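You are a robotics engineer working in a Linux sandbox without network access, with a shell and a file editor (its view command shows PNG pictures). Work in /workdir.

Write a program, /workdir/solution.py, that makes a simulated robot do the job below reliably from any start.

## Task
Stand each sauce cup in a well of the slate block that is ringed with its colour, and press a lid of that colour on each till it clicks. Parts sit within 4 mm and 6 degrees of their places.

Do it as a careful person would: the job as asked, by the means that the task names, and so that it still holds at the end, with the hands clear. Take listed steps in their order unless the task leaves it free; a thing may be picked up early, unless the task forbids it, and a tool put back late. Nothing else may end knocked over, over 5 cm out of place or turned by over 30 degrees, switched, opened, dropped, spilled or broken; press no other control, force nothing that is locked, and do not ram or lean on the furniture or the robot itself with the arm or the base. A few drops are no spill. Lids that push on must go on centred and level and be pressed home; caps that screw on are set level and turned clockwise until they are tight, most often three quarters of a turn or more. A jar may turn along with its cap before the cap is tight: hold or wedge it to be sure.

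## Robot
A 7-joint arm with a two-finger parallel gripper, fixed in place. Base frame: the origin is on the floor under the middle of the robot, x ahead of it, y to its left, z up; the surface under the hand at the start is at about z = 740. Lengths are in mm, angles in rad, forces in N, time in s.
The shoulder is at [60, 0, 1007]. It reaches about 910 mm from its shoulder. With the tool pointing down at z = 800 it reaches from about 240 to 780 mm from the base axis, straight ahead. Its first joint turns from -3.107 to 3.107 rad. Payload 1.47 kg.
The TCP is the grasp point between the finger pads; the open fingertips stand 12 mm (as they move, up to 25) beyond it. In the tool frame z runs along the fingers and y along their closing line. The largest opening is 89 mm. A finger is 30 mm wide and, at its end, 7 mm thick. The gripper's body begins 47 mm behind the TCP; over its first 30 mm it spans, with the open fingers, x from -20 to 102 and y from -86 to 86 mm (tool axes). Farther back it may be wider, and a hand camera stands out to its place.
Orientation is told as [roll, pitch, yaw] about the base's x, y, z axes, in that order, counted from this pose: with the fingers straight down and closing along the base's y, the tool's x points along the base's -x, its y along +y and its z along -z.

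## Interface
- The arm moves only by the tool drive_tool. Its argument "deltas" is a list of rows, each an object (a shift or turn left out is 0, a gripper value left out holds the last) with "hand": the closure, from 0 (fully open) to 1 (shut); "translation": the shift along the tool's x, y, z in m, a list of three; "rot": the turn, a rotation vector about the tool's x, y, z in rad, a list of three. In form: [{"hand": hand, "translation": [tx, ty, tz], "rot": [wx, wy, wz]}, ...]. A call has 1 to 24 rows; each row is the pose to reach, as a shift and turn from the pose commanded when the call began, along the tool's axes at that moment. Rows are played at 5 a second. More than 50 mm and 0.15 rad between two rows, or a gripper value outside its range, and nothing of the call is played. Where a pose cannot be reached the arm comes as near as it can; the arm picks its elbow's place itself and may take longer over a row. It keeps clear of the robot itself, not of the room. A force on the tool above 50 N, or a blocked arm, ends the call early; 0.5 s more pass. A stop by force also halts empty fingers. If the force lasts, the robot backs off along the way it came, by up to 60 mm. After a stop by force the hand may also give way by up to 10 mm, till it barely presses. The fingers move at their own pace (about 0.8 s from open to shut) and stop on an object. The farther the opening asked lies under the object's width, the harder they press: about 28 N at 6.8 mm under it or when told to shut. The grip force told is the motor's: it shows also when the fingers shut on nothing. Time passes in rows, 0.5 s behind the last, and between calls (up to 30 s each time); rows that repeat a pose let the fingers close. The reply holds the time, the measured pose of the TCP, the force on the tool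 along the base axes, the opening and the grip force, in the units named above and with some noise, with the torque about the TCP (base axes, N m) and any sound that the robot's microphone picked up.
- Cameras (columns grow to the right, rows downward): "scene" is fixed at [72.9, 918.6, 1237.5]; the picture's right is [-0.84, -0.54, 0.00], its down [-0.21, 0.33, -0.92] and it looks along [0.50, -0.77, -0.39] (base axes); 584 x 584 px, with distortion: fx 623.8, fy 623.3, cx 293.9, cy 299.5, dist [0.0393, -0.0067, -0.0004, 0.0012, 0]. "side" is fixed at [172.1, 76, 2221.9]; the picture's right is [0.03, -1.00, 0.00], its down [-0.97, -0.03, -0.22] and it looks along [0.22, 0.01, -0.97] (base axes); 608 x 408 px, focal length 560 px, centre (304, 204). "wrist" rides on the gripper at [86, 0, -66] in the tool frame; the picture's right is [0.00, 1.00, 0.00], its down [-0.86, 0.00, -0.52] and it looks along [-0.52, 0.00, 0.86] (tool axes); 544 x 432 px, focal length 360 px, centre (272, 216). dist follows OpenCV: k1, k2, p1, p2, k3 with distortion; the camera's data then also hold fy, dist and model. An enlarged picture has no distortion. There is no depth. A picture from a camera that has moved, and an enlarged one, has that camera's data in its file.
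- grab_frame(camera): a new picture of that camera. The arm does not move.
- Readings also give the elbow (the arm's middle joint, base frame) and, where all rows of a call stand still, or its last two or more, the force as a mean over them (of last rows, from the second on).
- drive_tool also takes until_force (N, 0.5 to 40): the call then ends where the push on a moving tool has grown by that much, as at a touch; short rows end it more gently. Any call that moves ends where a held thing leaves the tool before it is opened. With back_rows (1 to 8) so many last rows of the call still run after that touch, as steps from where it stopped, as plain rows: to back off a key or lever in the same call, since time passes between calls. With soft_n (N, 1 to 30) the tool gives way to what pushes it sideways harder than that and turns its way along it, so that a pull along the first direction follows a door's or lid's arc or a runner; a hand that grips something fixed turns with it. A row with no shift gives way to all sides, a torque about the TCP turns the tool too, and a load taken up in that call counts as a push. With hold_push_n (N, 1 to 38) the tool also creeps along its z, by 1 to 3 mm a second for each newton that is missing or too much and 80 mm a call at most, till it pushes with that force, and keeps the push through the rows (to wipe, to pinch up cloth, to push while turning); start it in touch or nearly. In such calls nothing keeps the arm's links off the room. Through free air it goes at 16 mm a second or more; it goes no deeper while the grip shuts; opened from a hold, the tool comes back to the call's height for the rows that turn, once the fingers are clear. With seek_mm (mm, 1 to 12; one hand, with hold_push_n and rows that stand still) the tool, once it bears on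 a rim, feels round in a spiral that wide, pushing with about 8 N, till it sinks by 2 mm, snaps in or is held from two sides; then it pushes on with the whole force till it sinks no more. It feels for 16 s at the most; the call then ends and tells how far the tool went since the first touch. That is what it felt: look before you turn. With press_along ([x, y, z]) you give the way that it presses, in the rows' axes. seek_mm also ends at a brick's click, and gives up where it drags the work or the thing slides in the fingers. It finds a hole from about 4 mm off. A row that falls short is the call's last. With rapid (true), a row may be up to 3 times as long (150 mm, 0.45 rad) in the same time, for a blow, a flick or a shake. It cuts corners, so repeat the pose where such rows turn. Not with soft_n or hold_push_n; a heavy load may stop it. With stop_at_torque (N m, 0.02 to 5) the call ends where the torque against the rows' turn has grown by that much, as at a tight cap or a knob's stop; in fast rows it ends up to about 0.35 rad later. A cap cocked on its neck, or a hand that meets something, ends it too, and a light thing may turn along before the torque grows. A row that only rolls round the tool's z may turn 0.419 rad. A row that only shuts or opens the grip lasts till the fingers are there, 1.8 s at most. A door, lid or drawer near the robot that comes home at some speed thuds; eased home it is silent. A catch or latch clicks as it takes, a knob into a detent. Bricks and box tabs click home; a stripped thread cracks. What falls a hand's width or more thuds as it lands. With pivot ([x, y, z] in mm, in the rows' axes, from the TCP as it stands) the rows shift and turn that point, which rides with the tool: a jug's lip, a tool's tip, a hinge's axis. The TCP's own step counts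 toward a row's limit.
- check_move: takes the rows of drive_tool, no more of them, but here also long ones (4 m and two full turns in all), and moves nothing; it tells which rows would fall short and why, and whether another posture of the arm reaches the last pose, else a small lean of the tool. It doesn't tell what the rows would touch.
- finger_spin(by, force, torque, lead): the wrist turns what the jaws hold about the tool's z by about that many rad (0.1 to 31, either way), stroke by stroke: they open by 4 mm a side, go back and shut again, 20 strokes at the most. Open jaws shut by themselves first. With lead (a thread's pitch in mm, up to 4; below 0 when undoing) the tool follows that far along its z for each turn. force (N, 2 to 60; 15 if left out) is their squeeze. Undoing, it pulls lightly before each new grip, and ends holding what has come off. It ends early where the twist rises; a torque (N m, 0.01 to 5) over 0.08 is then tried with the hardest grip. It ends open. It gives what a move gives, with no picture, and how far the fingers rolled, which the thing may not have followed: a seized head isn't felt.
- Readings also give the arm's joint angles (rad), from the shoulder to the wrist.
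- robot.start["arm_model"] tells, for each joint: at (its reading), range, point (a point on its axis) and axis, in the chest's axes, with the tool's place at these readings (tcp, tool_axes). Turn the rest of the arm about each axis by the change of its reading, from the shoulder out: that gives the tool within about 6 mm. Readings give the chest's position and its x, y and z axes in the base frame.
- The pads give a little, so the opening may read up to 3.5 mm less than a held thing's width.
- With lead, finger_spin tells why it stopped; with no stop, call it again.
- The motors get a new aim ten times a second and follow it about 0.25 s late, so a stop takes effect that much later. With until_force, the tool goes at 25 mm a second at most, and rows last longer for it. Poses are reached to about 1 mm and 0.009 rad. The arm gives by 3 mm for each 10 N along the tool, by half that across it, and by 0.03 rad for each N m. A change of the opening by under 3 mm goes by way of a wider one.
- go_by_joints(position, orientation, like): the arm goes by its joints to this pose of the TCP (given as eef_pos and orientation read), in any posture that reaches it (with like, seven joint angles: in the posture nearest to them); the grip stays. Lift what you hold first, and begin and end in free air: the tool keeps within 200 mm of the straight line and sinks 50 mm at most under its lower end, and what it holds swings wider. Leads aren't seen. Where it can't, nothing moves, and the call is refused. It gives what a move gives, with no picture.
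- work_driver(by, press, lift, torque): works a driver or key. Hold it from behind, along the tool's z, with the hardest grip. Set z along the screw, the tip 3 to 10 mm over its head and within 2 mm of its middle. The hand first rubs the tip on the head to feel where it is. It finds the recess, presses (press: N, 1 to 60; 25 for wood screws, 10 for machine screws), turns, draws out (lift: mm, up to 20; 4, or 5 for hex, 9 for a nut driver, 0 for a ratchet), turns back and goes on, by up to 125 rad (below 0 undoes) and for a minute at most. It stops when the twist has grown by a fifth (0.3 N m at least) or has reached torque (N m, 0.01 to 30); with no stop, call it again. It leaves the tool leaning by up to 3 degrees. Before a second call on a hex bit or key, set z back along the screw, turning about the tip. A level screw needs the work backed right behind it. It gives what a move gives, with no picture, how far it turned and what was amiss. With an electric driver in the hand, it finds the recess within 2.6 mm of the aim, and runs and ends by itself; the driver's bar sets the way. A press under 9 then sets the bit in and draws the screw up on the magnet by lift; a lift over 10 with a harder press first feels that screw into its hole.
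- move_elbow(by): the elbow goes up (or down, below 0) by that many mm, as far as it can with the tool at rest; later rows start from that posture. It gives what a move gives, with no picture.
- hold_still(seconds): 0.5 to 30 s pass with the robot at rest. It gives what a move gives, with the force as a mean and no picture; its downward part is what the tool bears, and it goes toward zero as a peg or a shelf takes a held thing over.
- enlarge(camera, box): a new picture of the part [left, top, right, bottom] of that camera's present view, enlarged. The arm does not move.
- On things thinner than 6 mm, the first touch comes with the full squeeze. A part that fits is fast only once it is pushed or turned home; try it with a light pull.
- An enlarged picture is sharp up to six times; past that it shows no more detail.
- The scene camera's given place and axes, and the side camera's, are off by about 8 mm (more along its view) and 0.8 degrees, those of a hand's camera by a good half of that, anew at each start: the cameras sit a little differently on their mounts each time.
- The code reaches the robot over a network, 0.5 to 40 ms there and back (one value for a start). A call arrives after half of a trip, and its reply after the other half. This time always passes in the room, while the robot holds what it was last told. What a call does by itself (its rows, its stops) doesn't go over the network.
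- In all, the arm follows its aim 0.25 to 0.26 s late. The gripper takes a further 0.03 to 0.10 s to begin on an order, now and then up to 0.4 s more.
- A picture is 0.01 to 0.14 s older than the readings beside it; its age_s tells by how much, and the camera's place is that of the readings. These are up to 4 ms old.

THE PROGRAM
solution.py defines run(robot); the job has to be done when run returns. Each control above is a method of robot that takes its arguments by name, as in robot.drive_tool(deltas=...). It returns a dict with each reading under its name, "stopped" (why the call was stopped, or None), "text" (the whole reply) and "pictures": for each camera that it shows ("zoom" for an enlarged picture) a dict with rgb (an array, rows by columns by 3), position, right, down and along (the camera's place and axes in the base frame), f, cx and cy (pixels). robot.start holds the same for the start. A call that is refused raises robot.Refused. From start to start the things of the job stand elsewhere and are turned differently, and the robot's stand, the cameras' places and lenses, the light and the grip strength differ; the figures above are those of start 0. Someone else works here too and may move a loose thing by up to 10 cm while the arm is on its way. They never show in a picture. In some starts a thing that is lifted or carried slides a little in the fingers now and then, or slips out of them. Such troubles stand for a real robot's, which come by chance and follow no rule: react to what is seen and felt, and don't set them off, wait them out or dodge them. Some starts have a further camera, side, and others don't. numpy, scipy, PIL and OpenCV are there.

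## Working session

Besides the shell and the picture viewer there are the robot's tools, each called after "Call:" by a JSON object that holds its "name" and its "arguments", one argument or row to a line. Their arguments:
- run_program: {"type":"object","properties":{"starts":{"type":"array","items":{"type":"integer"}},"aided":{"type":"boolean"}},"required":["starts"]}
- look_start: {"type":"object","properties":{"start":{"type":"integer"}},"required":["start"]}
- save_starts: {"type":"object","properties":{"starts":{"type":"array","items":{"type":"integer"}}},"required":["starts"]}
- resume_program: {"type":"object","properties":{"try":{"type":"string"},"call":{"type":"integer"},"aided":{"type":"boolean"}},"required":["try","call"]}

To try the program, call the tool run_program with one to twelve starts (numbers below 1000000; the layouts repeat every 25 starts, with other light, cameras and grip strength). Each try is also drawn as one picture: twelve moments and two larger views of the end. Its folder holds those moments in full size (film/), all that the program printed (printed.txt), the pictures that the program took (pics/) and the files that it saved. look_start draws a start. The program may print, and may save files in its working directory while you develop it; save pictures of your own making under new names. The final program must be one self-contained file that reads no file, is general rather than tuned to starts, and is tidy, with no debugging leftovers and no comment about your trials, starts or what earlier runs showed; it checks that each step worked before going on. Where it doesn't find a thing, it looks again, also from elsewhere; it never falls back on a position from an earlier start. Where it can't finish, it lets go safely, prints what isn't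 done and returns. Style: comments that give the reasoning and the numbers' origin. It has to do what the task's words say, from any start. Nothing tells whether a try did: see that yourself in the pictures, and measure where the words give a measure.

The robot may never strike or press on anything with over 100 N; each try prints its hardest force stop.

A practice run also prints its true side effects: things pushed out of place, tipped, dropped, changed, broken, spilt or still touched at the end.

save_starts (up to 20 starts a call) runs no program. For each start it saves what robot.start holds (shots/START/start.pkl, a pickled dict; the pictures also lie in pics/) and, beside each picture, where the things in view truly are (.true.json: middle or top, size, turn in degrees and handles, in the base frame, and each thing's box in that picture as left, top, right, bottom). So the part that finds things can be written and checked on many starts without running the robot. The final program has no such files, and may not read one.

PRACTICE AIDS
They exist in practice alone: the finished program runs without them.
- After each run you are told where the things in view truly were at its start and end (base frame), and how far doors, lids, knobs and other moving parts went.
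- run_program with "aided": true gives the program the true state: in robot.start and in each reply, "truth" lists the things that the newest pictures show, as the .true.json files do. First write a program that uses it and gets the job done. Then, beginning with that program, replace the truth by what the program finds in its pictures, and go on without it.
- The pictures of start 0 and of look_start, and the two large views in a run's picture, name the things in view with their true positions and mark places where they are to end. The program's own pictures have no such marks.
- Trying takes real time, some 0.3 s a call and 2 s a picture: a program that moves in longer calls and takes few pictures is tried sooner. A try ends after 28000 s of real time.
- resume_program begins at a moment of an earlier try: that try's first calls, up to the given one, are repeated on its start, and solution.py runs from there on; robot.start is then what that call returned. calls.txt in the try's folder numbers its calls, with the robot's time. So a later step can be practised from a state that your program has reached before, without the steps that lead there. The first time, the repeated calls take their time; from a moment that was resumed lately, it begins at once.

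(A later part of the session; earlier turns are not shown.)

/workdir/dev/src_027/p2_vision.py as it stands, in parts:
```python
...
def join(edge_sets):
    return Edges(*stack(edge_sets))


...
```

Call:
{"name": "run_program", "arguments": {
  "starts": [300,301,302,303,304,305,306,307,308,309,310,311]
}}

```text
start 300: the program ran to its end; ended at 479 s after 422 calls; force stops 0; side effects: none; picture: runs/028_start300/film.png
truly, at the start (base frame, mm): slate sauce block middle [523.0, 78.0, 754.0], turned 172.0 degrees; tartar sauce cup middle [715.0, 344.0, 766.0], turned -42.0 degrees; hot sauce cup middle [534.0, 480.0, 763.0], turned 153.0 degrees; tartar sauce cup middle [419.0, 376.0, 758.0], turned -35.0 degrees; mustard sauce cup middle [620.0, 485.0, 762.0], turned 96.0 degrees; tartar sauce cup middle [706.0, 483.0, 763.0], turned 56.0 degrees; hot sauce cup middle [494.0, 246.0, 758.0], turned -118.0 degrees; cream cup lid middle [577.0, -261.0, 753.0], turned -77.0 degrees; red cup lid middle [384.0, -158.0, 745.0], turned 58.0 degrees; cream cup lid middle [709.0, -15.0, 745.0], turned 176.0 degrees; yellow cup lid middle [500.0, -69.0, 751.0], turned 4.0 degrees; cream cup lid middle [627.0, -124.0, 753.0], turned 149.0 degrees; red cup lid middle [692.0, -334.0, 745.0], turned 7.0 degrees; blue lid board middle [610.0, -160.0, 744.0], turned -90.0 degrees
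truly, at the end (base frame, mm): slate sauce block middle [523.0, 78.0, 754.0], turned 172.0 degrees; tartar sauce cup middle [438.0, 47.0, 770.0], turned -42.0 degrees; hot sauce cup middle [448.0, 129.0, 770.0], turned 150.0 degrees; tartar sauce cup middle [600.0, 26.0, 770.0], turned -35.0 degrees; mustard sauce cup middle [611.0, 107.0, 770.0], turned 96.0 degrees; tartar sauce cup middle [529.0, 117.0, 770.0], turned 58.0 degrees; hot sauce cup middle [517.0, 37.0, 770.0], turned -117.0 degrees; cream cup lid middle [600.0, 26.0, 787.0], turned -77.0 degrees; red cup lid middle [448.0, 129.0, 787.0], turned 57.0 degrees; cream cup lid middle [438.0, 47.0, 787.0], turned 176.0 degrees; yellow cup lid middle [611.0, 107.0, 787.0], turned 4.0 degrees; cream cup lid middle [529.0, 117.0, 787.0], turned 149.0 degrees; red cup lid middle [517.0, 37.0, 787.0], turned 7.0 degrees; sauce cup leaflet middle [865.0, 105.0, 873.0], turned -91.0 degrees; brown cup board middle [616.0, 370.0, 744.0], turned -89.0 degrees; blue lid board middle [610.0, -160.0, 744.0], turned -90.0 degrees
All cups stand in their wells, and all lids have clicked on.
calls 422 pics 83 t 479.3 cpu 48 elbow 1073.9

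start 301: the program ran to its end; ended at 521 s after 442 calls; force stops 0; side effects: none; picture: runs/028_start301/film.png
truly, at the start (base frame, mm): slate sauce block middle [592.0, -25.0, 754.0], turned -88.0 degrees; tartar sauce cup middle [712.0, 345.0, 758.0], turned -76.0 degrees; hot sauce cup middle [495.0, 318.0, 766.0], turned -35.0 degrees; tartar sauce cup middle [418.0, 75.0, 758.0], turned -112.0 degrees; mustard sauce cup middle [498.0, 234.0, 766.0], turned 55.0 degrees; tartar sauce cup middle [614.0, 355.0, 761.0], turned -35.0 degrees; hot sauce cup middle [675.0, 244.0, 766.0], turned -29.0 degrees; cream cup lid middle [698.0, -320.0, 753.0], turned 130.0 degrees; red cup lid middle [643.0, -415.0, 752.0], turned -157.0 degrees; cream cup lid middle [697.0, -227.0, 753.0], turned 120.0 degrees; yellow cup lid middle [569.0, -305.0, 753.0], turned 107.0 degrees; cream cup lid middle [420.0, -155.0, 745.0], turned 58.0 degrees; red cup lid middle [490.0, -425.0, 749.0], turned -27.0 degrees
truly, at the end (base frame, mm): slate sauce block middle [592.0, -25.0, 754.0], turned -88.0 degrees; tartar sauce cup middle [550.0, -24.0, 770.0], turned -75.0 degrees; hot sauce cup middle [635.0, -23.0, 770.0], turned -34.0 degrees; tartar sauce cup middle [636.0, -105.0, 770.0], turned -112.0 degrees; mustard sauce cup middle [550.0, 55.0, 770.0], turned 61.0 degrees; tartar sauce cup middle [630.0, 59.0, 770.0], turned -75.0 degrees; hot sauce cup middle [554.0, -108.0, 770.0], turned -29.0 degrees; cream cup lid middle [550.0, -24.0, 787.0], turned 130.0 degrees; red cup lid middle [635.0, -23.0, 787.0], turned -156.0 degrees; cream cup lid middle [630.0, 59.0, 787.0], turned 119.0 degrees; yellow cup lid middle [550.0, 55.0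, 787.0], turned 107.0 degrees; cream cup lid middle [636.0, -105.0, 787.0], turned 58.0 degrees; red cup lid middle [554.0, -108.0, 787.0], turned -27.0 degrees; sauce cup leaflet middle [857.0, -30.0, 873.0], turned -90.0 degrees; brown cup board middle [610.0, 220.0, 744.0], turned -90.0 degrees; blue lid board middle [614.0, -311.0, 744.0], turned -88.0 degrees
All cups stand in their wells, and all lids have clicked on.
calls 442 pics 86 t 521.3 cpu 48 elbow 1081.8

start 302: the program ran to its end; ended at 529 s after 478 calls; force stops 0; side effects: none; picture: runs/028_start302/film.png
truly, at the start (base frame, mm): slate sauce block middle [605.0, 55.0, 754.0], turned -90.0 degrees; tartar sauce cup middle [561.0, 330.0, 766.0], turned 58.0 degrees; hot sauce cup middle [453.0, 126.0, 758.0], turned -72.0 degrees; tartar sauce cup middle [458.0, 23.0, 758.0], turned 83.0 degrees; mustard sauce cup middle [800.0, 444.0, 758.0], turned 124.0 degrees; tartar sauce cup middle [389.0, 221.0, 758.0], turned -176.0 degrees; hot sauce cup middle [588.0, 469.0, 758.0], turned -155.0 degrees; cream cup lid middle [407.0, -264.0, 745.0], turned 42.0 degrees; red cup lid middle [425.0, -162.0, 745.0], turned 83.0 degrees; cream cup lid middle [723.0, -251.0, 753.0], turned 83.0 degrees; yellow cup lid middle [469.0, -63.0, 745.0], turned 93.0 degrees; cream cup lid middle [628.0, -209.0, 753.0], turned -68.0 degrees; red cup lid middle [747.0, -374.0, 745.0], turned 158.0 degrees; blue lid board middle [610.0, -210.0, 744.0], turned -90.0 degrees
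truly, at the end (base frame, mm): slate sauce block middle [605.0, 55.0, 754.0], turned -90.0 degrees; tartar sauce cup middle [565.0, 55.0, 770.0], turned 59.0 degrees; hot sauce cup middle [648.0, 56.0, 770.0], turned -72.0 degrees; tartar sauce cup middle [647.0, -26.0, 770.0], turned 83.0 degrees; mustard sauce cup middle [564.0, 139.0, 770.0], turned 125.0 degrees; tartar sauce cup middle [646.0, 137.0, 770.0], turned -176.0 degrees; hot sauce cup middle [565.0, -28.0, 770.0], turned -154.0 degrees; cream cup lid middle [647.0, -26.0, 787.0], turned 42.0 degrees; red cup lid middle [648.0, 56.0, 787.0], turned 82.0 degrees; cream cup lid middle [565.0, 55.0, 787.0], turned 83.0 degrees; yellow cup lid middle [564.0, 139.0, 787.0], turned 93.0 degrees; cream cup lid middle [646.0, 137.0, 787.0], turned -67.0 degrees; red cup lid middle [565.0, -28.0, 787.0], turned 159.0 degrees; sauce cup leaflet middle [865.0, 55.0, 873.0], turned -90.0 degrees; brown cup board middle [616.0, 336.0, 744.0], turned -95.0 degrees; blue lid board middle [610.0, -210.0, 744.0], turned -90.0 degrees
Setback: the cream cup is no longer where it was.
All cups stand in their wells, and all lids have clicked on.
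calls 478 pics 92 t 529.4 cpu 40 elbow 1019.0

start 303: the program ran to its end; ended at 581 s after 508 calls; force stops 0; side effects: none; picture: runs/028_start303/film.png
truly, at the start (base frame, mm): slate sauce block middle [605.0, 55.0, 754.0], turned -90.0 degrees; tartar sauce cup middle [475.0, 275.0, 763.0], turned -81.0 degrees; hot sauce cup middle [533.0, 477.0, 758.0], turned 115.0 degrees; tartar sauce cup middle [600.0, 290.0, 766.0], turned -38.0 degrees; mustard sauce cup middle [509.0, 348.0, 766.0], turned -78.0 degrees; tartar sauce cup middle [704.0, 260.0, 766.0], turned 29.0 degrees; hot sauce cup middle [435.0, 189.0, 758.0], turned -92.0 degrees; cream cup lid middle [708.0, -163.0, 753.0], turned 49.0 degrees; red cup lid middle [547.0, -272.0, 753.0], turned 75.0 degrees; cream cup lid middle [475.0, -365.0, 745.0], turned 100.0 degrees; yellow cup lid middle [489.0, -179.0, 753.0], turned -83.0 degrees; cream cup lid middle [425.0, -55.0, 745.0], turned 118.0 degrees; red cup lid middle [873.0, -248.0, 745.0], turned -159.0 degrees; blue lid board middle [610.0, -210.0, 744.0], turned -90.0 degrees
truly, at the end (base frame, mm): slate sauce block middle [605.0, 55.0, 754.0], turned -90.0 degrees; tartar sauce cup middle [647.0, -27.0, 770.0], turned -81.0 degrees; hot sauce cup middle [645.0, 56.0, 770.0], turned 147.0 degrees; tartar sauce cup middle [648.0, 137.0, 770.0], turned -33.0 degrees; mustard sauce cup middle [564.0, 138.0, 770.0], turned -79.0 degrees; tartar sauce cup middle [566.0, 55.0, 770.0], turned 28.0 degrees; hot sauce cup middle [565.0, -28.0, 770.0], turned -93.0 degrees; cream cup lid middle [648.0, 137.0, 787.0], turned 50.0 degrees; red cup lid middle [645.0, 56.0, 787.0], turned 75.0 degrees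; cream cup lid middle [566.0, 55.0, 787.0], turned 100.0 degrees; yellow cup lid middle [565.0, 138.0, 788.0], turned -82.0 degrees; cream cup lid middle [647.0, -27.0, 787.0], turned 119.0 degrees; red cup lid middle [565.0, -28.0, 787.0], turned -165.0 degrees; sauce cup leaflet middle [865.0, 55.0, 873.0], turned -90.0 degrees; brown cup board middle [610.0, 320.0, 744.0], turned -90.0 degrees; blue lid board middle [610.0, -210.0, 744.0], turned -90.0 degrees
Setback: the red cup is not in the fingers.
All cups stand in their wells, and all lids have clicked on.
calls 508 pics 96 t 581.0 cpu 45 elbow 1017.8

start 304: the program ran to its end; ended at 481 s after 419 calls; force stops 0; side effects: none; picture: runs/028_start304/film.png
truly, at the start (base frame, mm): slate sauce block middle [604.0, 86.0, 754.0], turned -87.0 degrees; tartar sauce cup middle [722.0, 442.0, 766.0], turned 99.0 degrees; hot sauce cup middle [577.0, 298.0, 766.0], turned -171.0 degrees; tartar sauce cup middle [677.0, 320.0, 766.0], turned -74.0 degrees; mustard sauce cup middle [367.0, 386.0, 758.0], turned 119.0 degrees; tartar sauce cup middle [556.0, 527.0, 758.0], turned -173.0 degrees; hot sauce cup middle [426.0, 256.0, 758.0], turned -122.0 degrees; cream cup lid middle [508.0, -200.0, 753.0], turned 114.0 degrees; red cup lid middle [692.0, -346.0, 745.0], turned -179.0 degrees; cream cup lid middle [428.0, -308.0, 745.0], turned 65.0 degrees; yellow cup lid middle [551.0, -107.0, 753.0], turned 24.0 degrees; cream cup lid middle [758.0, -227.0, 749.0], turned -90.0 degrees; red cup lid middle [380.0, -82.0, 745.0], turned 134.0 degrees; brown cup board middle [610.0, 370.0, 744.0], turned -90.0 degrees
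truly, at the end (base frame, mm): slate sauce block middle [604.0, 86.0, 754.0], turned -87.0 degrees; tartar sauce cup middle [563.0, 83.0, 770.0], turned 99.0 degrees; hot sauce cup middle [567.0, 2.0, 770.0], turned -170.0 degrees; tartar sauce cup middle [650.0, 6.0, 770.0], turned -74.0 degrees; mustard sauce cup middle [557.0, 165.0, 770.0], turned 120.0 degrees; tartar sauce cup middle [643.0, 170.0, 770.0], turned -173.0 degrees; hot sauce cup middle [646.0, 89.0, 770.0], turned -122.0 degrees; cream cup lid middle [643.0, 170.0, 787.0], turned 113.0 degrees; red cup lid middle [567.0, 2.0, 787.0], turned -179.0 degrees; cream cup lid middle [650.0, 6.0, 787.0], turned 63.0 degrees; yellow cup lid middle [557.0, 165.0, 787.0], turned 24.0 degrees; cream cup lid middle [563.0, 83.0, 787.0], turned -91.0 degrees; red cup lid middle [646.0, 89.0, 787.0], turned 134.0 degrees; sauce cup leaflet middle [866.0, 102.0, 873.0], turned -92.0 degrees; brown cup board middle [610.0, 370.0, 744.0], turned -90.0 degrees; blue lid board middle [610.0, -160.0, 744.0], turned -90.0 degrees
All cups stand in their wells, and all lids have clicked on.
calls 419 pics 82 t 480.8 cpu 28 elbow 1090.3

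start 305: the program ran to its end; ended at 452 s after 414 calls; force stops 0; side effects: none; picture: runs/028_start305/film.png
truly, at the start (base frame, mm): slate sauce block middle [605.0, 5.0, 754.0], turned -90.0 degrees; tartar sauce cup middle [693.0, 206.0, 766.0], turned -105.0 degrees; hot sauce cup middle [625.0, 394.0, 758.0], turned 67.0 degrees; tartar sauce cup middle [505.0, 175.0, 766.0], turned 156.0 degrees; mustard sauce cup middle [705.0, 443.0, 758.0], turned 169.0 degrees; tartar sauce cup middle [545.0, 442.0, 758.0], turned 14.0 degrees; hot sauce cup middle [369.0, 243.0, 758.0], turned 149.0 degrees; cream cup lid middle [478.0, -294.0, 751.0], turned 101.0 degrees; red cup lid middle [490.0, -381.0, 749.0], turned -121.0 degrees; cream cup lid middle [608.0, -376.0, 750.0], turned 28.0 degrees; yellow cup lid middle [495.0, -177.0, 752.0], turned -100.0 degrees; cream cup lid middle [419.0, 37.0, 745.0], turned 139.0 degrees; red cup lid middle [711.0, -227.0, 753.0], turned -120.0 degrees; blue lid board middle [610.0, -260.0, 744.0], turned -90.0 degrees
truly, at the end (base frame, mm): slate sauce block middle [605.0, 5.0, 754.0], turned -90.0 degrees; tartar sauce cup middle [564.0, 5.0, 770.0], turned -105.0 degrees; hot sauce cup middle [648.0, 5.0, 770.0], turned 68.0 degrees; tartar sauce cup middle [647.0, -76.0, 770.0], turned 156.0 degrees; mustard sauce cup middle [566.0, 88.0, 770.0], turned 169.0 degrees; tartar sauce cup middle [647.0, 88.0, 770.0], turned 14.0 degrees; hot sauce cup middle [564.0, -78.0, 770.0], turned 149.0 degrees; cream cup lid middle [647.0, 88.0, 787.0], turned 99.0 degrees; red cup lid middle [564.0, -78.0, 787.0], turned -121.0 degrees; cream cup lid middle [564.0, 5.0, 787.0], turned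 28.0 degrees; yellow cup lid middle [566.0, 88.0, 787.0], turned -100.0 degrees; cream cup lid middle [647.0, -76.0, 787.0], turned 139.0 degrees; red cup lid middle [648.0, 5.0, 787.0], turned -120.0 degrees; sauce cup leaflet middle [865.0, 5.0, 873.0], turned -90.0 degrees; brown cup board middle [610.0, 270.0, 744.0], turned -90.0 degrees; blue lid board middle [610.0, -260.0, 744.0], turned -90.0 degrees
All cups stand in their wells, and all lids have clicked on.
calls 414 pics 82 t 452.2 cpu 27 elbow 1071.3

start 306: the program ran to its end; ended at 533 s after 470 calls; force stops 0; side effects: none; picture: runs/028_start306/film.png
truly, at the start (base frame, mm): slate sauce block middle [655.0, 5.0, 754.0], turned -90.0 degrees; tartar sauce cup middle [738.0, 369.0, 766.0], turned 72.0 degrees; hot sauce cup middle [651.0, 348.0, 766.0], turned -24.0 degrees; tartar sauce cup middle [525.0, 200.0, 763.0], turned -173.0 degrees; mustard sauce cup middle [802.0, 271.0, 762.0], turned -21.0 degrees; tartar sauce cup middle [514.0, -29.0, 758.0], turned 142.0 degrees; hot sauce cup middle [631.0, 206.0, 766.0], turned -47.0 degrees; cream cup lid middle [660.0, -267.0, 753.0], turned 172.0 degrees; red cup lid middle [489.0, -216.0, 745.0], turned 1.0 degrees; cream cup lid middle [733.0, -169.0, 753.0], turned -80.0 degrees; yellow cup lid middle [541.0, -342.0, 751.0], turned 61.0 degrees; cream cup lid middle [875.0, -267.0, 745.0], turned 108.0 degrees; red cup lid middle [642.0, -429.0, 745.0], turned -54.0 degrees; blue lid board middle [660.0, -260.0, 744.0], turned -90.0 degrees
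truly, at the end (base frame, mm): slate sauce block middle [655.0, 5.0, 754.0], turned -90.0 degrees; tartar sauce cup middle [615.0, 6.0, 770.0], turned 72.0 degrees; hot sauce cup middle [697.0, 6.0, 770.0], turned -25.0 degrees; tartar sauce cup middle [697.0, -76.0, 770.0], turned -176.0 degrees; mustard sauce cup middle [616.0, 87.0, 770.0], turned -23.0 degrees; tartar sauce cup middle [697.0, 88.0, 770.0], turned 142.0 degrees; hot sauce cup middle [615.0, -76.0, 770.0], turned -45.0 degrees; cream cup lid middle [615.0, 6.0, 787.0], turned 172.0 degrees; red cup lid middle [697.0, 6.0, 787.0], turned 1.0 degrees; cream cup lid middle [697.0, 88.0, 787.0], turned -80.0 degrees; yellow cup lid middle [616.0, 87.0, 788.0], turned 59.0 degrees; cream cup lid middle [697.0, -76.0, 787.0], turned 107.0 degrees; red cup lid middle [615.0, -76.0, 787.0], turned -54.0 degrees; sauce cup leaflet middle [914.0, 4.0, 873.0], turned -90.0 degrees; brown cup board middle [660.0, 270.0, 744.0], turned -90.0 degrees; blue lid board middle [660.0, -260.0, 744.0], turned -90.0 degrees
Setback: the yellow cup is not in the fingers.
All cups stand in their wells, and all lids have clicked on.
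calls 470 pics 91 t 533.1 cpu 40 elbow 996.7

start 307: the program ran to its end; ended at 463 s after 414 calls; force stops 0; side effects: none; picture: runs/028_start307/film.png
truly, at the start (base frame, mm): slate sauce block middle [416.0, 122.0, 754.0], turned 18.0 degrees; tartar sauce cup middle [337.0, 360.0, 758.0], turned -93.0 degrees; hot sauce cup middle [634.0, 485.0, 762.0], turned 157.0 degrees; tartar sauce cup middle [710.0, 197.0, 758.0], turned -74.0 degrees; mustard sauce cup middle [544.0, 294.0, 766.0], turned -160.0 degrees; tartar sauce cup middle [722.0, 461.0, 766.0], turned -52.0 degrees; hot sauce cup middle [513.0, 481.0, 763.0], turned 67.0 degrees; cream cup lid middle [705.0, -282.0, 749.0], turned 10.0 degrees; red cup lid middle [673.0, 84.0, 745.0], turned 148.0 degrees; cream cup lid middle [737.0, -202.0, 752.0], turned 169.0 degrees; yellow cup lid middle [504.0, -90.0, 753.0], turned -67.0 degrees; cream cup lid middle [638.0, -115.0, 753.0], turned -148.0 degrees; red cup lid middle [521.0, -269.0, 751.0], turned 5.0 degrees; brown cup board middle [610.0, 370.0, 744.0], turned -90.0 degrees
truly, at the end (base frame, mm): slate sauce block middle [416.0, 122.0, 754.0], turned 18.0 degrees; tartar sauce cup middle [430.0, 84.0, 770.0], turned -93.0 degrees; hot sauce cup middle [403.0, 163.0, 770.0], turned 157.0 degrees; tartar sauce cup middle [325.0, 134.0, 770.0], turned -73.0 degrees; mustard sauce cup middle [353.0, 58.0, 770.0], turned -157.0 degrees; tartar sauce cup middle [482.0, 186.0, 770.0], turned -52.0 degrees; hot sauce cup middle [507.0, 108.0, 770.0], turned 68.0 degrees; cream cup lid middle [430.0, 84.0, 787.0], turned 10.0 degrees; red cup lid middle [403.0, 163.0, 787.0], turned 148.0 degrees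; cream cup lid middle [482.0, 186.0, 787.0], turned 169.0 degrees; yellow cup lid middle [353.0, 58.0, 787.0], turned -67.0 degrees; cream cup lid middle [325.0, 134.0, 787.0], turned -146.0 degrees; red cup lid middle [507.0, 108.0, 787.0], turned 5.0 degrees; brown cup board middle [610.0, 370.0, 744.0], turned -90.0 degrees; blue lid board middle [610.0, -160.0, 744.0], turned -90.0 degrees; sauce cup leaflet middle [865.0, 105.0, 873.0], turned -90.0 degrees
All cups stand in their wells, and all lids have clicked on.
calls 414 pics 82 t 463.0 cpu 35 elbow 1090.2

start 308: the program ran to its end; ended at 518 s after 453 calls; force stops 0; side effects: none; picture: runs/028_start308/film.png
truly, at the start (base frame, mm): slate sauce block middle [656.0, 66.0, 754.0], turned -83.0 degrees; tartar sauce cup middle [672.0, 465.0, 762.0], turned -112.0 degrees; hot sauce cup middle [426.0, 310.0, 758.0], turned -65.0 degrees; tartar sauce cup middle [530.0, 436.0, 762.0], turned 115.0 degrees; mustard sauce cup middle [630.0, 369.0, 766.0], turned 163.0 degrees; tartar sauce cup middle [813.0, 419.0, 762.0], turned -44.0 degrees; hot sauce cup middle [459.0, 176.0, 758.0], turned -14.0 degrees; cream cup lid middle [475.0, -275.0, 745.0], turned -40.0 degrees; red cup lid middle [865.0, -209.0, 745.0], turned 59.0 degrees; cream cup lid middle [691.0, -249.0, 753.0], turned 161.0 degrees; yellow cup lid middle [730.0, -124.0, 753.0], turned -13.0 degrees; cream cup lid middle [480.0, -144.0, 745.0], turned -107.0 degrees; red cup lid middle [622.0, -339.0, 749.0], turned 176.0 degrees; brown cup board middle [661.0, 348.0, 744.0], turned -97.0 degrees
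truly, at the end (base frame, mm): slate sauce block middle [656.0, 66.0, 754.0], turned -83.0 degrees; tartar sauce cup middle [686.0, 151.0, 770.0], turned -110.0 degrees; hot sauce cup middle [627.0, -20.0, 770.0], turned -64.0 degrees; tartar sauce cup middle [709.0, -10.0, 770.0], turned 114.0 degrees; mustard sauce cup middle [607.0, 143.0, 770.0], turned 161.0 degrees; tartar sauce cup middle [617.0, 62.0, 770.0], turned -43.0 degrees; hot sauce cup middle [698.0, 71.0, 770.0], turned -14.0 degrees; cream cup lid middle [709.0, -10.0, 787.0], turned -42.0 degrees; red cup lid middle [698.0, 71.0, 787.0], turned 59.0 degrees; cream cup lid middle [617.0, 62.0, 787.0], turned 160.0 degrees; yellow cup lid middle [607.0, 143.0, 787.0], turned -14.0 degrees; cream cup lid middle [686.0, 151.0, 787.0], turned -107.0 degrees; red cup lid middle [627.0, -20.0, 787.0], turned 177.0 degrees; sauce cup leaflet middle [915.0, 73.0, 873.0], turned -91.0 degrees; brown cup board middle [661.0, 348.0, 744.0], turned -97.0 degrees; blue lid board middle [644.0, -215.0, 744.0], turned -91.0 degrees
All cups stand in their wells, and all lids have clicked on.
calls 453 pics 87 t 517.6 cpu 32 elbow 995.6

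start 309: the program ran to its end; ended at 505 s after 449 calls; force stops 0; side effects: none; picture: runs/028_start309/film.png
truly, at the start (base frame, mm): slate sauce block middle [535.0, 10.0, 754.0], turned 161.0 degrees; tartar sauce cup middle [495.0, 227.0, 766.0], turned -98.0 degrees; hot sauce cup middle [722.0, 439.0, 758.0], turned -104.0 degrees; tartar sauce cup middle [617.0, 245.0, 766.0], turned 55.0 degrees; mustard sauce cup middle [707.0, 211.0, 766.0], turned 125.0 degrees; tartar sauce cup middle [399.0, 253.0, 758.0], turned 41.0 degrees; hot sauce cup middle [536.0, 372.0, 766.0], turned 82.0 degrees; cream cup lid middle [504.0, -308.0, 753.0], turned 163.0 degrees; red cup lid middle [487.0, -395.0, 745.0], turned 166.0 degrees; cream cup lid middle [695.0, -339.0, 753.0], turned -62.0 degrees; yellow cup lid middle [811.0, -286.0, 745.0], turned -103.0 degrees; cream cup lid middle [702.0, -176.0, 753.0], turned 119.0 degrees; red cup lid middle [602.0, -258.0, 753.0], turned -175.0 degrees; brown cup board middle [612.0, 279.0, 744.0], turned -89.0 degrees
truly, at the end (base frame, mm): slate sauce block middle [535.0, 10.0, 754.0], turned 161.0 degrees; tartar sauce cup middle [600.0, -56.0, 770.0], turned -95.0 degrees; hot sauce cup middle [473.0, 77.0, 770.0], turned -104.0 degrees; tartar sauce cup middle [444.0, 0.0, 770.0], turned 58.0 degrees; mustard sauce cup middle [628.0, 22.0, 770.0], turned 125.0 degrees; tartar sauce cup middle [549.0, 49.0, 770.0], turned 41.0 degrees; hot sauce cup middle [524.0, -27.0, 770.0], turned 80.0 degrees; cream cup lid middle [549.0, 49.0, 787.0], turned 163.0 degrees; red cup lid middle [524.0, -27.0, 787.0], turned 165.0 degrees; cream cup lid middle [600.0, -56.0, 787.0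], turned -60.0 degrees; yellow cup lid middle [628.0, 22.0, 787.0], turned -103.0 degrees; cream cup lid middle [444.0, 0.0, 787.0], turned 119.0 degrees; red cup lid middle [473.0, 77.0, 787.0], turned -175.0 degrees; sauce cup leaflet middle [865.0, 9.0, 873.0], turned -91.0 degrees; brown cup board middle [612.0, 279.0, 744.0], turned -89.0 degrees; blue lid board middle [610.0, -260.0, 744.0], turned -90.0 degrees
Setback: the cream cup is no longer where it was.
All cups stand in their wells, and all lids have clicked on.
calls 449 pics 88 t 505.1 cpu 30 elbow 1068.2

start 310: the program ran to its end; ended at 529 s after 478 calls; force stops 0; side effects: none; picture: runs/028_start310/film.png
truly, at the start (base frame, mm): slate sauce block middle [503.0, -30.0, 754.0], turned 156.0 degrees; tartar sauce cup middle [852.0, 349.0, 758.0], turned -31.0 degrees; hot sauce cup middle [673.0, 310.0, 766.0], turned 104.0 degrees; tartar sauce cup middle [721.0, 12.0, 758.0], turned 101.0 degrees; mustard sauce cup middle [712.0, 194.0, 766.0], turned 16.0 degrees; tartar sauce cup middle [403.0, 195.0, 758.0], turned -24.0 degrees; hot sauce cup middle [638.0, 139.0, 766.0], turned 80.0 degrees; cream cup lid middle [465.0, -443.0, 745.0], turned -17.0 degrees; red cup lid middle [588.0, -222.0, 753.0], turned -64.0 degrees; cream cup lid middle [735.0, -482.0, 745.0], turned -81.0 degrees; yellow cup lid middle [499.0, -273.0, 753.0], turned 176.0 degrees; cream cup lid middle [439.0, -352.0, 745.0], turned -75.0 degrees; red cup lid middle [666.0, -346.0, 753.0], turned 122.0 degrees; brown cup board middle [610.0, 220.0, 744.0], turned -90.0 degrees; blue lid board middle [610.0, -310.0, 744.0], turned -90.0 degrees; sauce cup leaflet middle [866.0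, -47.0, 873.0], turned -91.0 degrees
truly, at the end (base frame, mm): slate sauce block middle [503.0, -30.0, 754.0], turned 156.0 degrees; tartar sauce cup middle [520.0, 9.0, 770.0], turned -32.0 degrees; hot sauce cup middle [445.0, 42.0, 770.0], turned 105.0 degrees; tartar sauce cup middle [414.0, -34.0, 770.0], turned 100.0 degrees; mustard sauce cup middle [596.0, -26.0, 770.0], turned 17.0 degrees; tartar sauce cup middle [562.0, -99.0, 770.0], turned -23.0 degrees; hot sauce cup middle [488.0, -68.0, 770.0], turned 79.0 degrees; cream cup lid middle [414.0, -34.0, 787.0], turned -17.0 degrees; red cup lid middle [445.0, 42.0, 787.0], turned -64.0 degrees; cream cup lid middle [562.0, -99.0, 787.0], turned -81.0 degrees; yellow cup lid middle [596.0, -26.0, 787.0], turned 176.0 degrees; cream cup lid middle [520.0, 9.0, 787.0], turned -75.0 degrees; red cup lid middle [488.0, -68.0, 787.0], turned 123.0 degrees; brown cup board middle [610.0, 220.0, 744.0], turned -90.0 degrees; sauce cup leaflet middle [866.0, -47.0, 873.0], turned -91.0 degrees; blue lid board middle [610.0, -310.0, 744.0], turned -90.0 degrees
Setback: the cream cup is no longer where it was.
All cups stand in their wells, and all lids have clicked on.
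calls 478 pics 92 t 529.4 cpu 32 elbow 1021.7

start 311: the program ran to its end; ended at 511 s after 461 calls; force stops 0; side effects: none; picture: runs/028_start311/film.png
truly, at the start (base frame, mm): slate sauce block middle [608.0, 64.0, 754.0], turned -90.0 degrees; tartar sauce cup middle [413.0, 347.0, 758.0], turned 180.0 degrees; hot sauce cup middle [592.0, 273.0, 766.0], turned 84.0 degrees; tartar sauce cup middle [458.0, 234.0, 758.0], turned -29.0 degrees; mustard sauce cup middle [600.0, 371.0, 766.0], turned -47.0 degrees; tartar sauce cup middle [818.0, 311.0, 758.0], turned -163.0 degrees; hot sauce cup middle [695.0, 254.0, 766.0], turned -145.0 degrees; cream cup lid middle [492.0, -251.0, 753.0], turned -53.0 degrees; red cup lid middle [591.0, -148.0, 753.0], turned 85.0 degrees; cream cup lid middle [634.0, -323.0, 750.0], turned -167.0 degrees; yellow cup lid middle [725.0, -227.0, 753.0], turned 78.0 degrees; cream cup lid middle [685.0, -133.0, 753.0], turned 173.0 degrees; red cup lid middle [422.0, -42.0, 745.0], turned 97.0 degrees; blue lid board middle [610.0, -210.0, 744.0], turned -90.0 degrees
truly, at the end (base frame, mm): slate sauce block middle [608.0, 64.0, 754.0], turned -90.0 degrees; tartar sauce cup middle [651.0, 146.0, 770.0], turned -179.0 degrees; hot sauce cup middle [567.0, -17.0, 770.0], turned 85.0 degrees; tartar sauce cup middle [649.0, -18.0, 770.0], turned -29.0 degrees; mustard sauce cup middle [569.0, 145.0, 770.0], turned -30.0 degrees; tartar sauce cup middle [567.0, 64.0, 770.0], turned -162.0 degrees; hot sauce cup middle [649.0, 64.0, 770.0], turned -145.0 degrees; cream cup lid middle [649.0, -18.0, 787.0], turned -52.0 degrees; red cup lid middle [567.0, -17.0, 787.0], turned 85.0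 degrees; cream cup lid middle [567.0, 64.0, 787.0], turned -167.0 degrees; yellow cup lid middle [569.0, 145.0, 787.0], turned 79.0 degrees; cream cup lid middle [651.0, 146.0, 787.0], turned 173.0 degrees; red cup lid middle [649.0, 64.0, 787.0], turned 97.0 degrees; sauce cup leaflet middle [863.0, 40.0, 873.0], turned -92.0 degrees; brown cup board middle [610.0, 320.0, 744.0], turned -90.0 degrees; blue lid board middle [610.0, -210.0, 744.0], turned -90.0 degrees
All cups stand in their wells, and all lids have clicked on.
calls 461 pics 92 t 510.5 cpu 30 elbow 1050.2
```

```bash
cd /workdir && ls runs/028_start303 runs/028_start303/film; for s in 303 306; do echo == $s; grep -n "yellow lid" runs/028_start$s/log.txt | grep -n "pick" | cut -c1-200; n=$(grep -n "pick \[yellow lid" runs/028_start$s/log.txt | tail -1 | cut -d: -f1); sed -n "$n,$((n+14))p" runs/028_start$s/log.txt | cut -c1-230; tail -9 runs/028_start$s/log.txt | cut -c1-200; done
```

```text
runs/028_start303:
calls.txt
film
film.png
log.txt
pics
printed.txt
solution.py
views.pkl

runs/028_start303/film:
00_0s.png
01_22s.png
02_44s.png
03_80s.png
04_106s.png
05_135s.png
06_170s.png
07_216s.png
08_278s.png
09_388s.png
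10_482s.png
11_581s.png
== 303
18:197:[377] pick [yellow lid [ 488.7 -178.9  752.8] T0.5] -> None held [-0.7 -0.  15. ] ax [  1.   -0.1 -57.3] op 56.6 J [ 0.1  0.2 -0.5  2.2  0.2  0.7 -0.1] 0.4s
[377] pick [yellow lid [ 488.7 -178.9  752.8] T0.5] -> None held [-0.7 -0.  15. ] ax [  1.   -0.1 -57.3] op 56.6 J [ 0.1  0.2 -0.5  2.2  0.2  0.7 -0.1] 0.4s
[381]    fit [V74] 1 yellow lid [564.6 137.2 815.8] T0.3 d [0.2 0.2 0.3] 0.81
[381] measure_held [V74] -> None held [-0.6 -0.3 14.7] ax [  0.5   0.  -57.3] op 56.6 J [ 0.5  0.3 -0.3  2.   0.1  0.8  0.6] 0.0s
[381]    block 0.98 0.91 [605.   55.1 740.2]
[381] aim [5] -> Hold([564.4 137.8 805.2] lean1 tw-0.69 sl201 op66.0 way1)  0.1s
[382] feel [[564.4 137.8 823.2] lean1 tw-0.69 sl199, 4.00, 5] -> False at [563.8 139.5 822.1] [] op 56.6 0.0s
[383] feel [[564.4 137.8 814.2] lean1 tw-0.69 sl200, 4.00, 3] -> False at [565.3 138.  814.1] [] op 56.6 0.0s
[384] feel [[564.4 137.8 800.2] lean1 tw-0.69 sl202, 4.00, 1.20] -> True at [563.8 138.4 806.7] [] op 56.6 0.0s
[385] feel [[563.8 138.4 799.9] lean0 tw-0.69 sl201, 16.00, 1] -> False at [565.  138.4 806.2] [] op 56.6 0.0s
[386]    heard snap
[387] press_lid [5] -> None  0.1s
[395] take_stock [[V75, V76]] -> None red lid [ 546.9 -271.9  753. ] T0.3; cream lid [ 474.4 -365.2  745.1] T0.3; red lid [ 873.4 -248.5  748.9] T8.3 0.6s
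[395] inspect [red lid [ 546.6 -272.2  752.8] T0.3] -> red lid [ 546.9 -271.9  753. ] T0.3  0.7s
[396] to_grip [red lid [ 546.9 -271.9  753. ] T0.3] -> Hold([ 546.8 -271.9  771.5] lean0 tw-0.01 sl168 op72.0 way1)  0.3s
[400]    fit [V77] 1 red lid [ 546.8 -271.8  752.9] T0.2 d [-0.1  0.2 -0.1] 0.90
[508]    fit [V94, V95] 1 yellow lid [564.3 139.  787.9] T0.8 d [0.  0.7 0.9] 0.70
[508] measure_seated [[V94, V95], lid, 5] -> True  0.0s
[508]    fit [V94, V95] 1 red lid [645.2  56.2 787.4] T1.3 d [-0.7 -0.4  0.5] 0.76
[508] measure_seated [[V94, V95], lid, 2] -> True  0.0s
[508]    fit [V94, V95] 1 red lid [564.8 -28.2 787.3] T1.2 d [ 0.3 -0.5  0.3] 0.68
[508] measure_seated [[V94, V95], lid, 1] -> True  0.0s
[508]    fit [V94, V95] 1 cream lid [565.6  55.  787.3] T0.2 d [0.7 0.1 0.3] 0.71
[508] measure_seated [[V94, V95], lid, 3] -> True  0.0s
[508] review_block [] -> None  0.3s
== 306
19:226:[419] pick [yellow lid [ 541.3 -342.8  751.4] T13.4] -> None held [ 0.1 -0.  16.3] ax [  0.5   0.3 -57.3] op 56.2 J [-0.8  0.5  0.2  1.8  0.2  0.8 -0.7] 0.5s
[419] pick [yellow lid [ 541.3 -342.8  751.4] T13.4] -> None held [ 0.1 -0.  16.3] ax [  0.5   0.3 -57.3] op 56.2 J [-0.8  0.5  0.2  1.8  0.2  0.8 -0.7] 0.5s
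[423]    fit [V82] 1 yellow lid [616.6  87.5 811.7] T4.3 d [-1.5  0.6 -1. ] 0.60
[423]    fit [V82] 28 yellow lid [617.2  86.6 813.9] T8.2 d [-0.7 -0.1  1.1] 0.83
[423] measure_held [V82] -> None held [-0.5  0.2 15.2] ax [  7.9  -3.8 -56.6] op 56.2 J [-0.1  0.5  0.3  1.8 -0.2  0.8  0.4] 0.6s
[423]    block 0.91 0.79 [655.    4.6 740.1]
[427]    fit [V83] 1 yellow lid [614.9  84.6 816.9] T0.6 d [0.3 0.1 0.5] 0.86
[427] measure_held [V83] -> None held [-0.2 -0.  14.8] ax [  7.6  -4.3 -56.6] op 56.2 J [-0.1  0.4  0.3  2.  -0.1  0.6  0.3] 0.0s
[427]    block 0.93 0.65 [655.1   4.9 740.1]
[427] aim [5] -> Hold([613.7  86.  805.2] lean9 tw-0.26 sl199 op66.0 way1)  0.8s
[428] feel [[613.7  86.  823.2] lean9 tw-0.26 sl197, 4.00, 5] -> False at [613.3  86.6 822. ] [] op 56.2 0.0s
[429] feel [[613.7  86.  814.2] lean9 tw-0.26 sl198, 4.00, 3] -> False at [614.9  86.7 814.2] [] op 56.2 0.0s
[430] feel [[613.7  86.  800.2] lean9 tw-0.26 sl199, 4.00, 1.20] -> True at [613.4  85.4 806.1] [] op 56.2 0.0s
[431] feel [[613.4  85.4 799.3] lean9 tw-0.25 sl200, 16.00, 1] -> False at [614.1  85.8 805.7] [] op 56.2 0.0s
[432]    heard snap
[433] press_lid [5] -> None  0.8s
[470]    fit [V89, V90] 1 red lid [697.1   5.3 787.5] T2.5 d [ 0.2 -0.6  0.6] 0.75
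[470] measure_seated [[V89, V90], lid, 2] -> True  0.0s
[470]    fit [V89, V90] 1 cream lid [696.7 -76.9 787.2] T0.5 d [ 0.2 -0.   0.3] 0.73
[470] measure_seated [[V89, V90], lid, 0] -> True  0.0s
[470]    fit [V89, V90] 1 yellow lid [615.9  86.6 788. ] T0.3 d [ 0.  -0.2  1.1] 0.77
[470] measure_seated [[V89, V90], lid, 5] -> True  0.0s
[470]    fit [V89, V90] 1 red lid [615.6 -76.1 787.3] T0.5 d [0.5 0.1 0.4] 0.74
[470] measure_seated [[V89, V90], lid, 1] -> True  0.0s
[470] review_block [] -> None  0.4s
```

View /workdir/runs/028_start303/film.png

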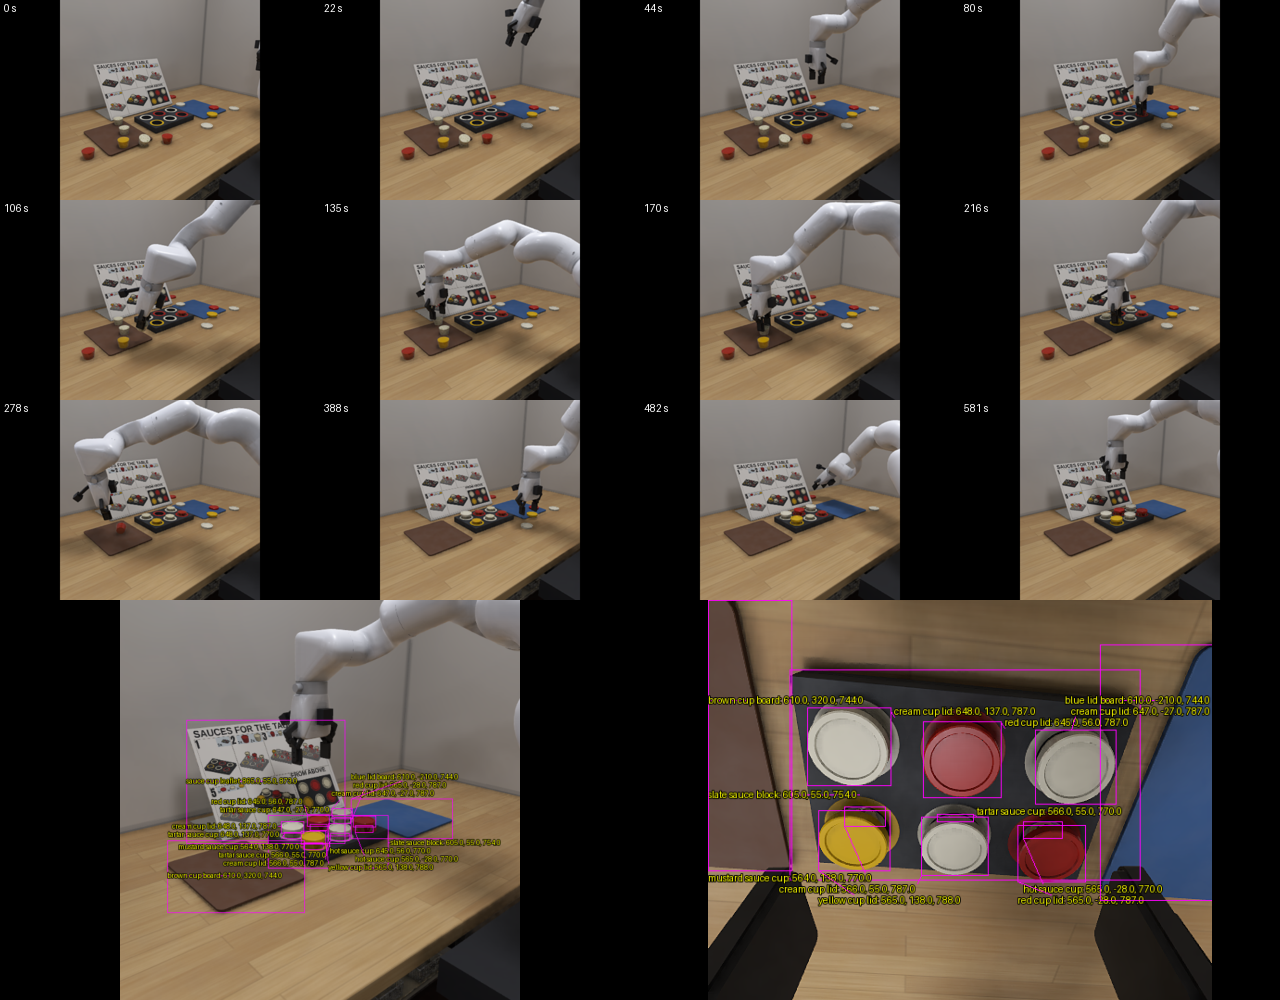

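```bash
cd /workdir && sed -n 384,388p runs/028_start303/calls.txt | cut -c1-400; python3 - <<'E'
import re,glob
for f in sorted(glob.glob('runs/028_start*/log.txt')):
    L=open(f).read().split('\n'); out=[]
    for i,l in enumerate(L):
        m=re.match(r'\[(\d+)\] feel \[\[(.*?)\].*16\.00, 1\] -> (\w+) at \[(.*?)\] (\[.*?\])',l)
        if m:
            g=float(m[2].split()[2]); z=float(m[4].split()[2])
            out.append(f"{m[3][0]}{'s' if 'snap' in m[5] else '-'} {g+6.8-z:.1f}")
    print(f[9:17],' | '.join(out), sum('seek' in l for l in L), sum('fingertips' in l for l in L))
E
```

```text
384 435.2 s drive_tool
385 437.1 s drive_tool
386 438.5 s drive_tool
387 439.4 s drive_tool
388 439.5 s check_move
start300 F- 0.5 0 1
start301 Fs 1.7 0 0
start302 F- 0.4 1 1
start303 F- 0.5 2 0
start304  3 0
start305 Fs 1.4 0 0
start306 F- 0.4 1 0
start307 Fs 2.5 0 0
start308 F- 0.6 | Fs 3.3 2 1
start309 F- 1.2 0 1
start310 F- 1.4 1 1
start311 Fs 1.9 1 0
```

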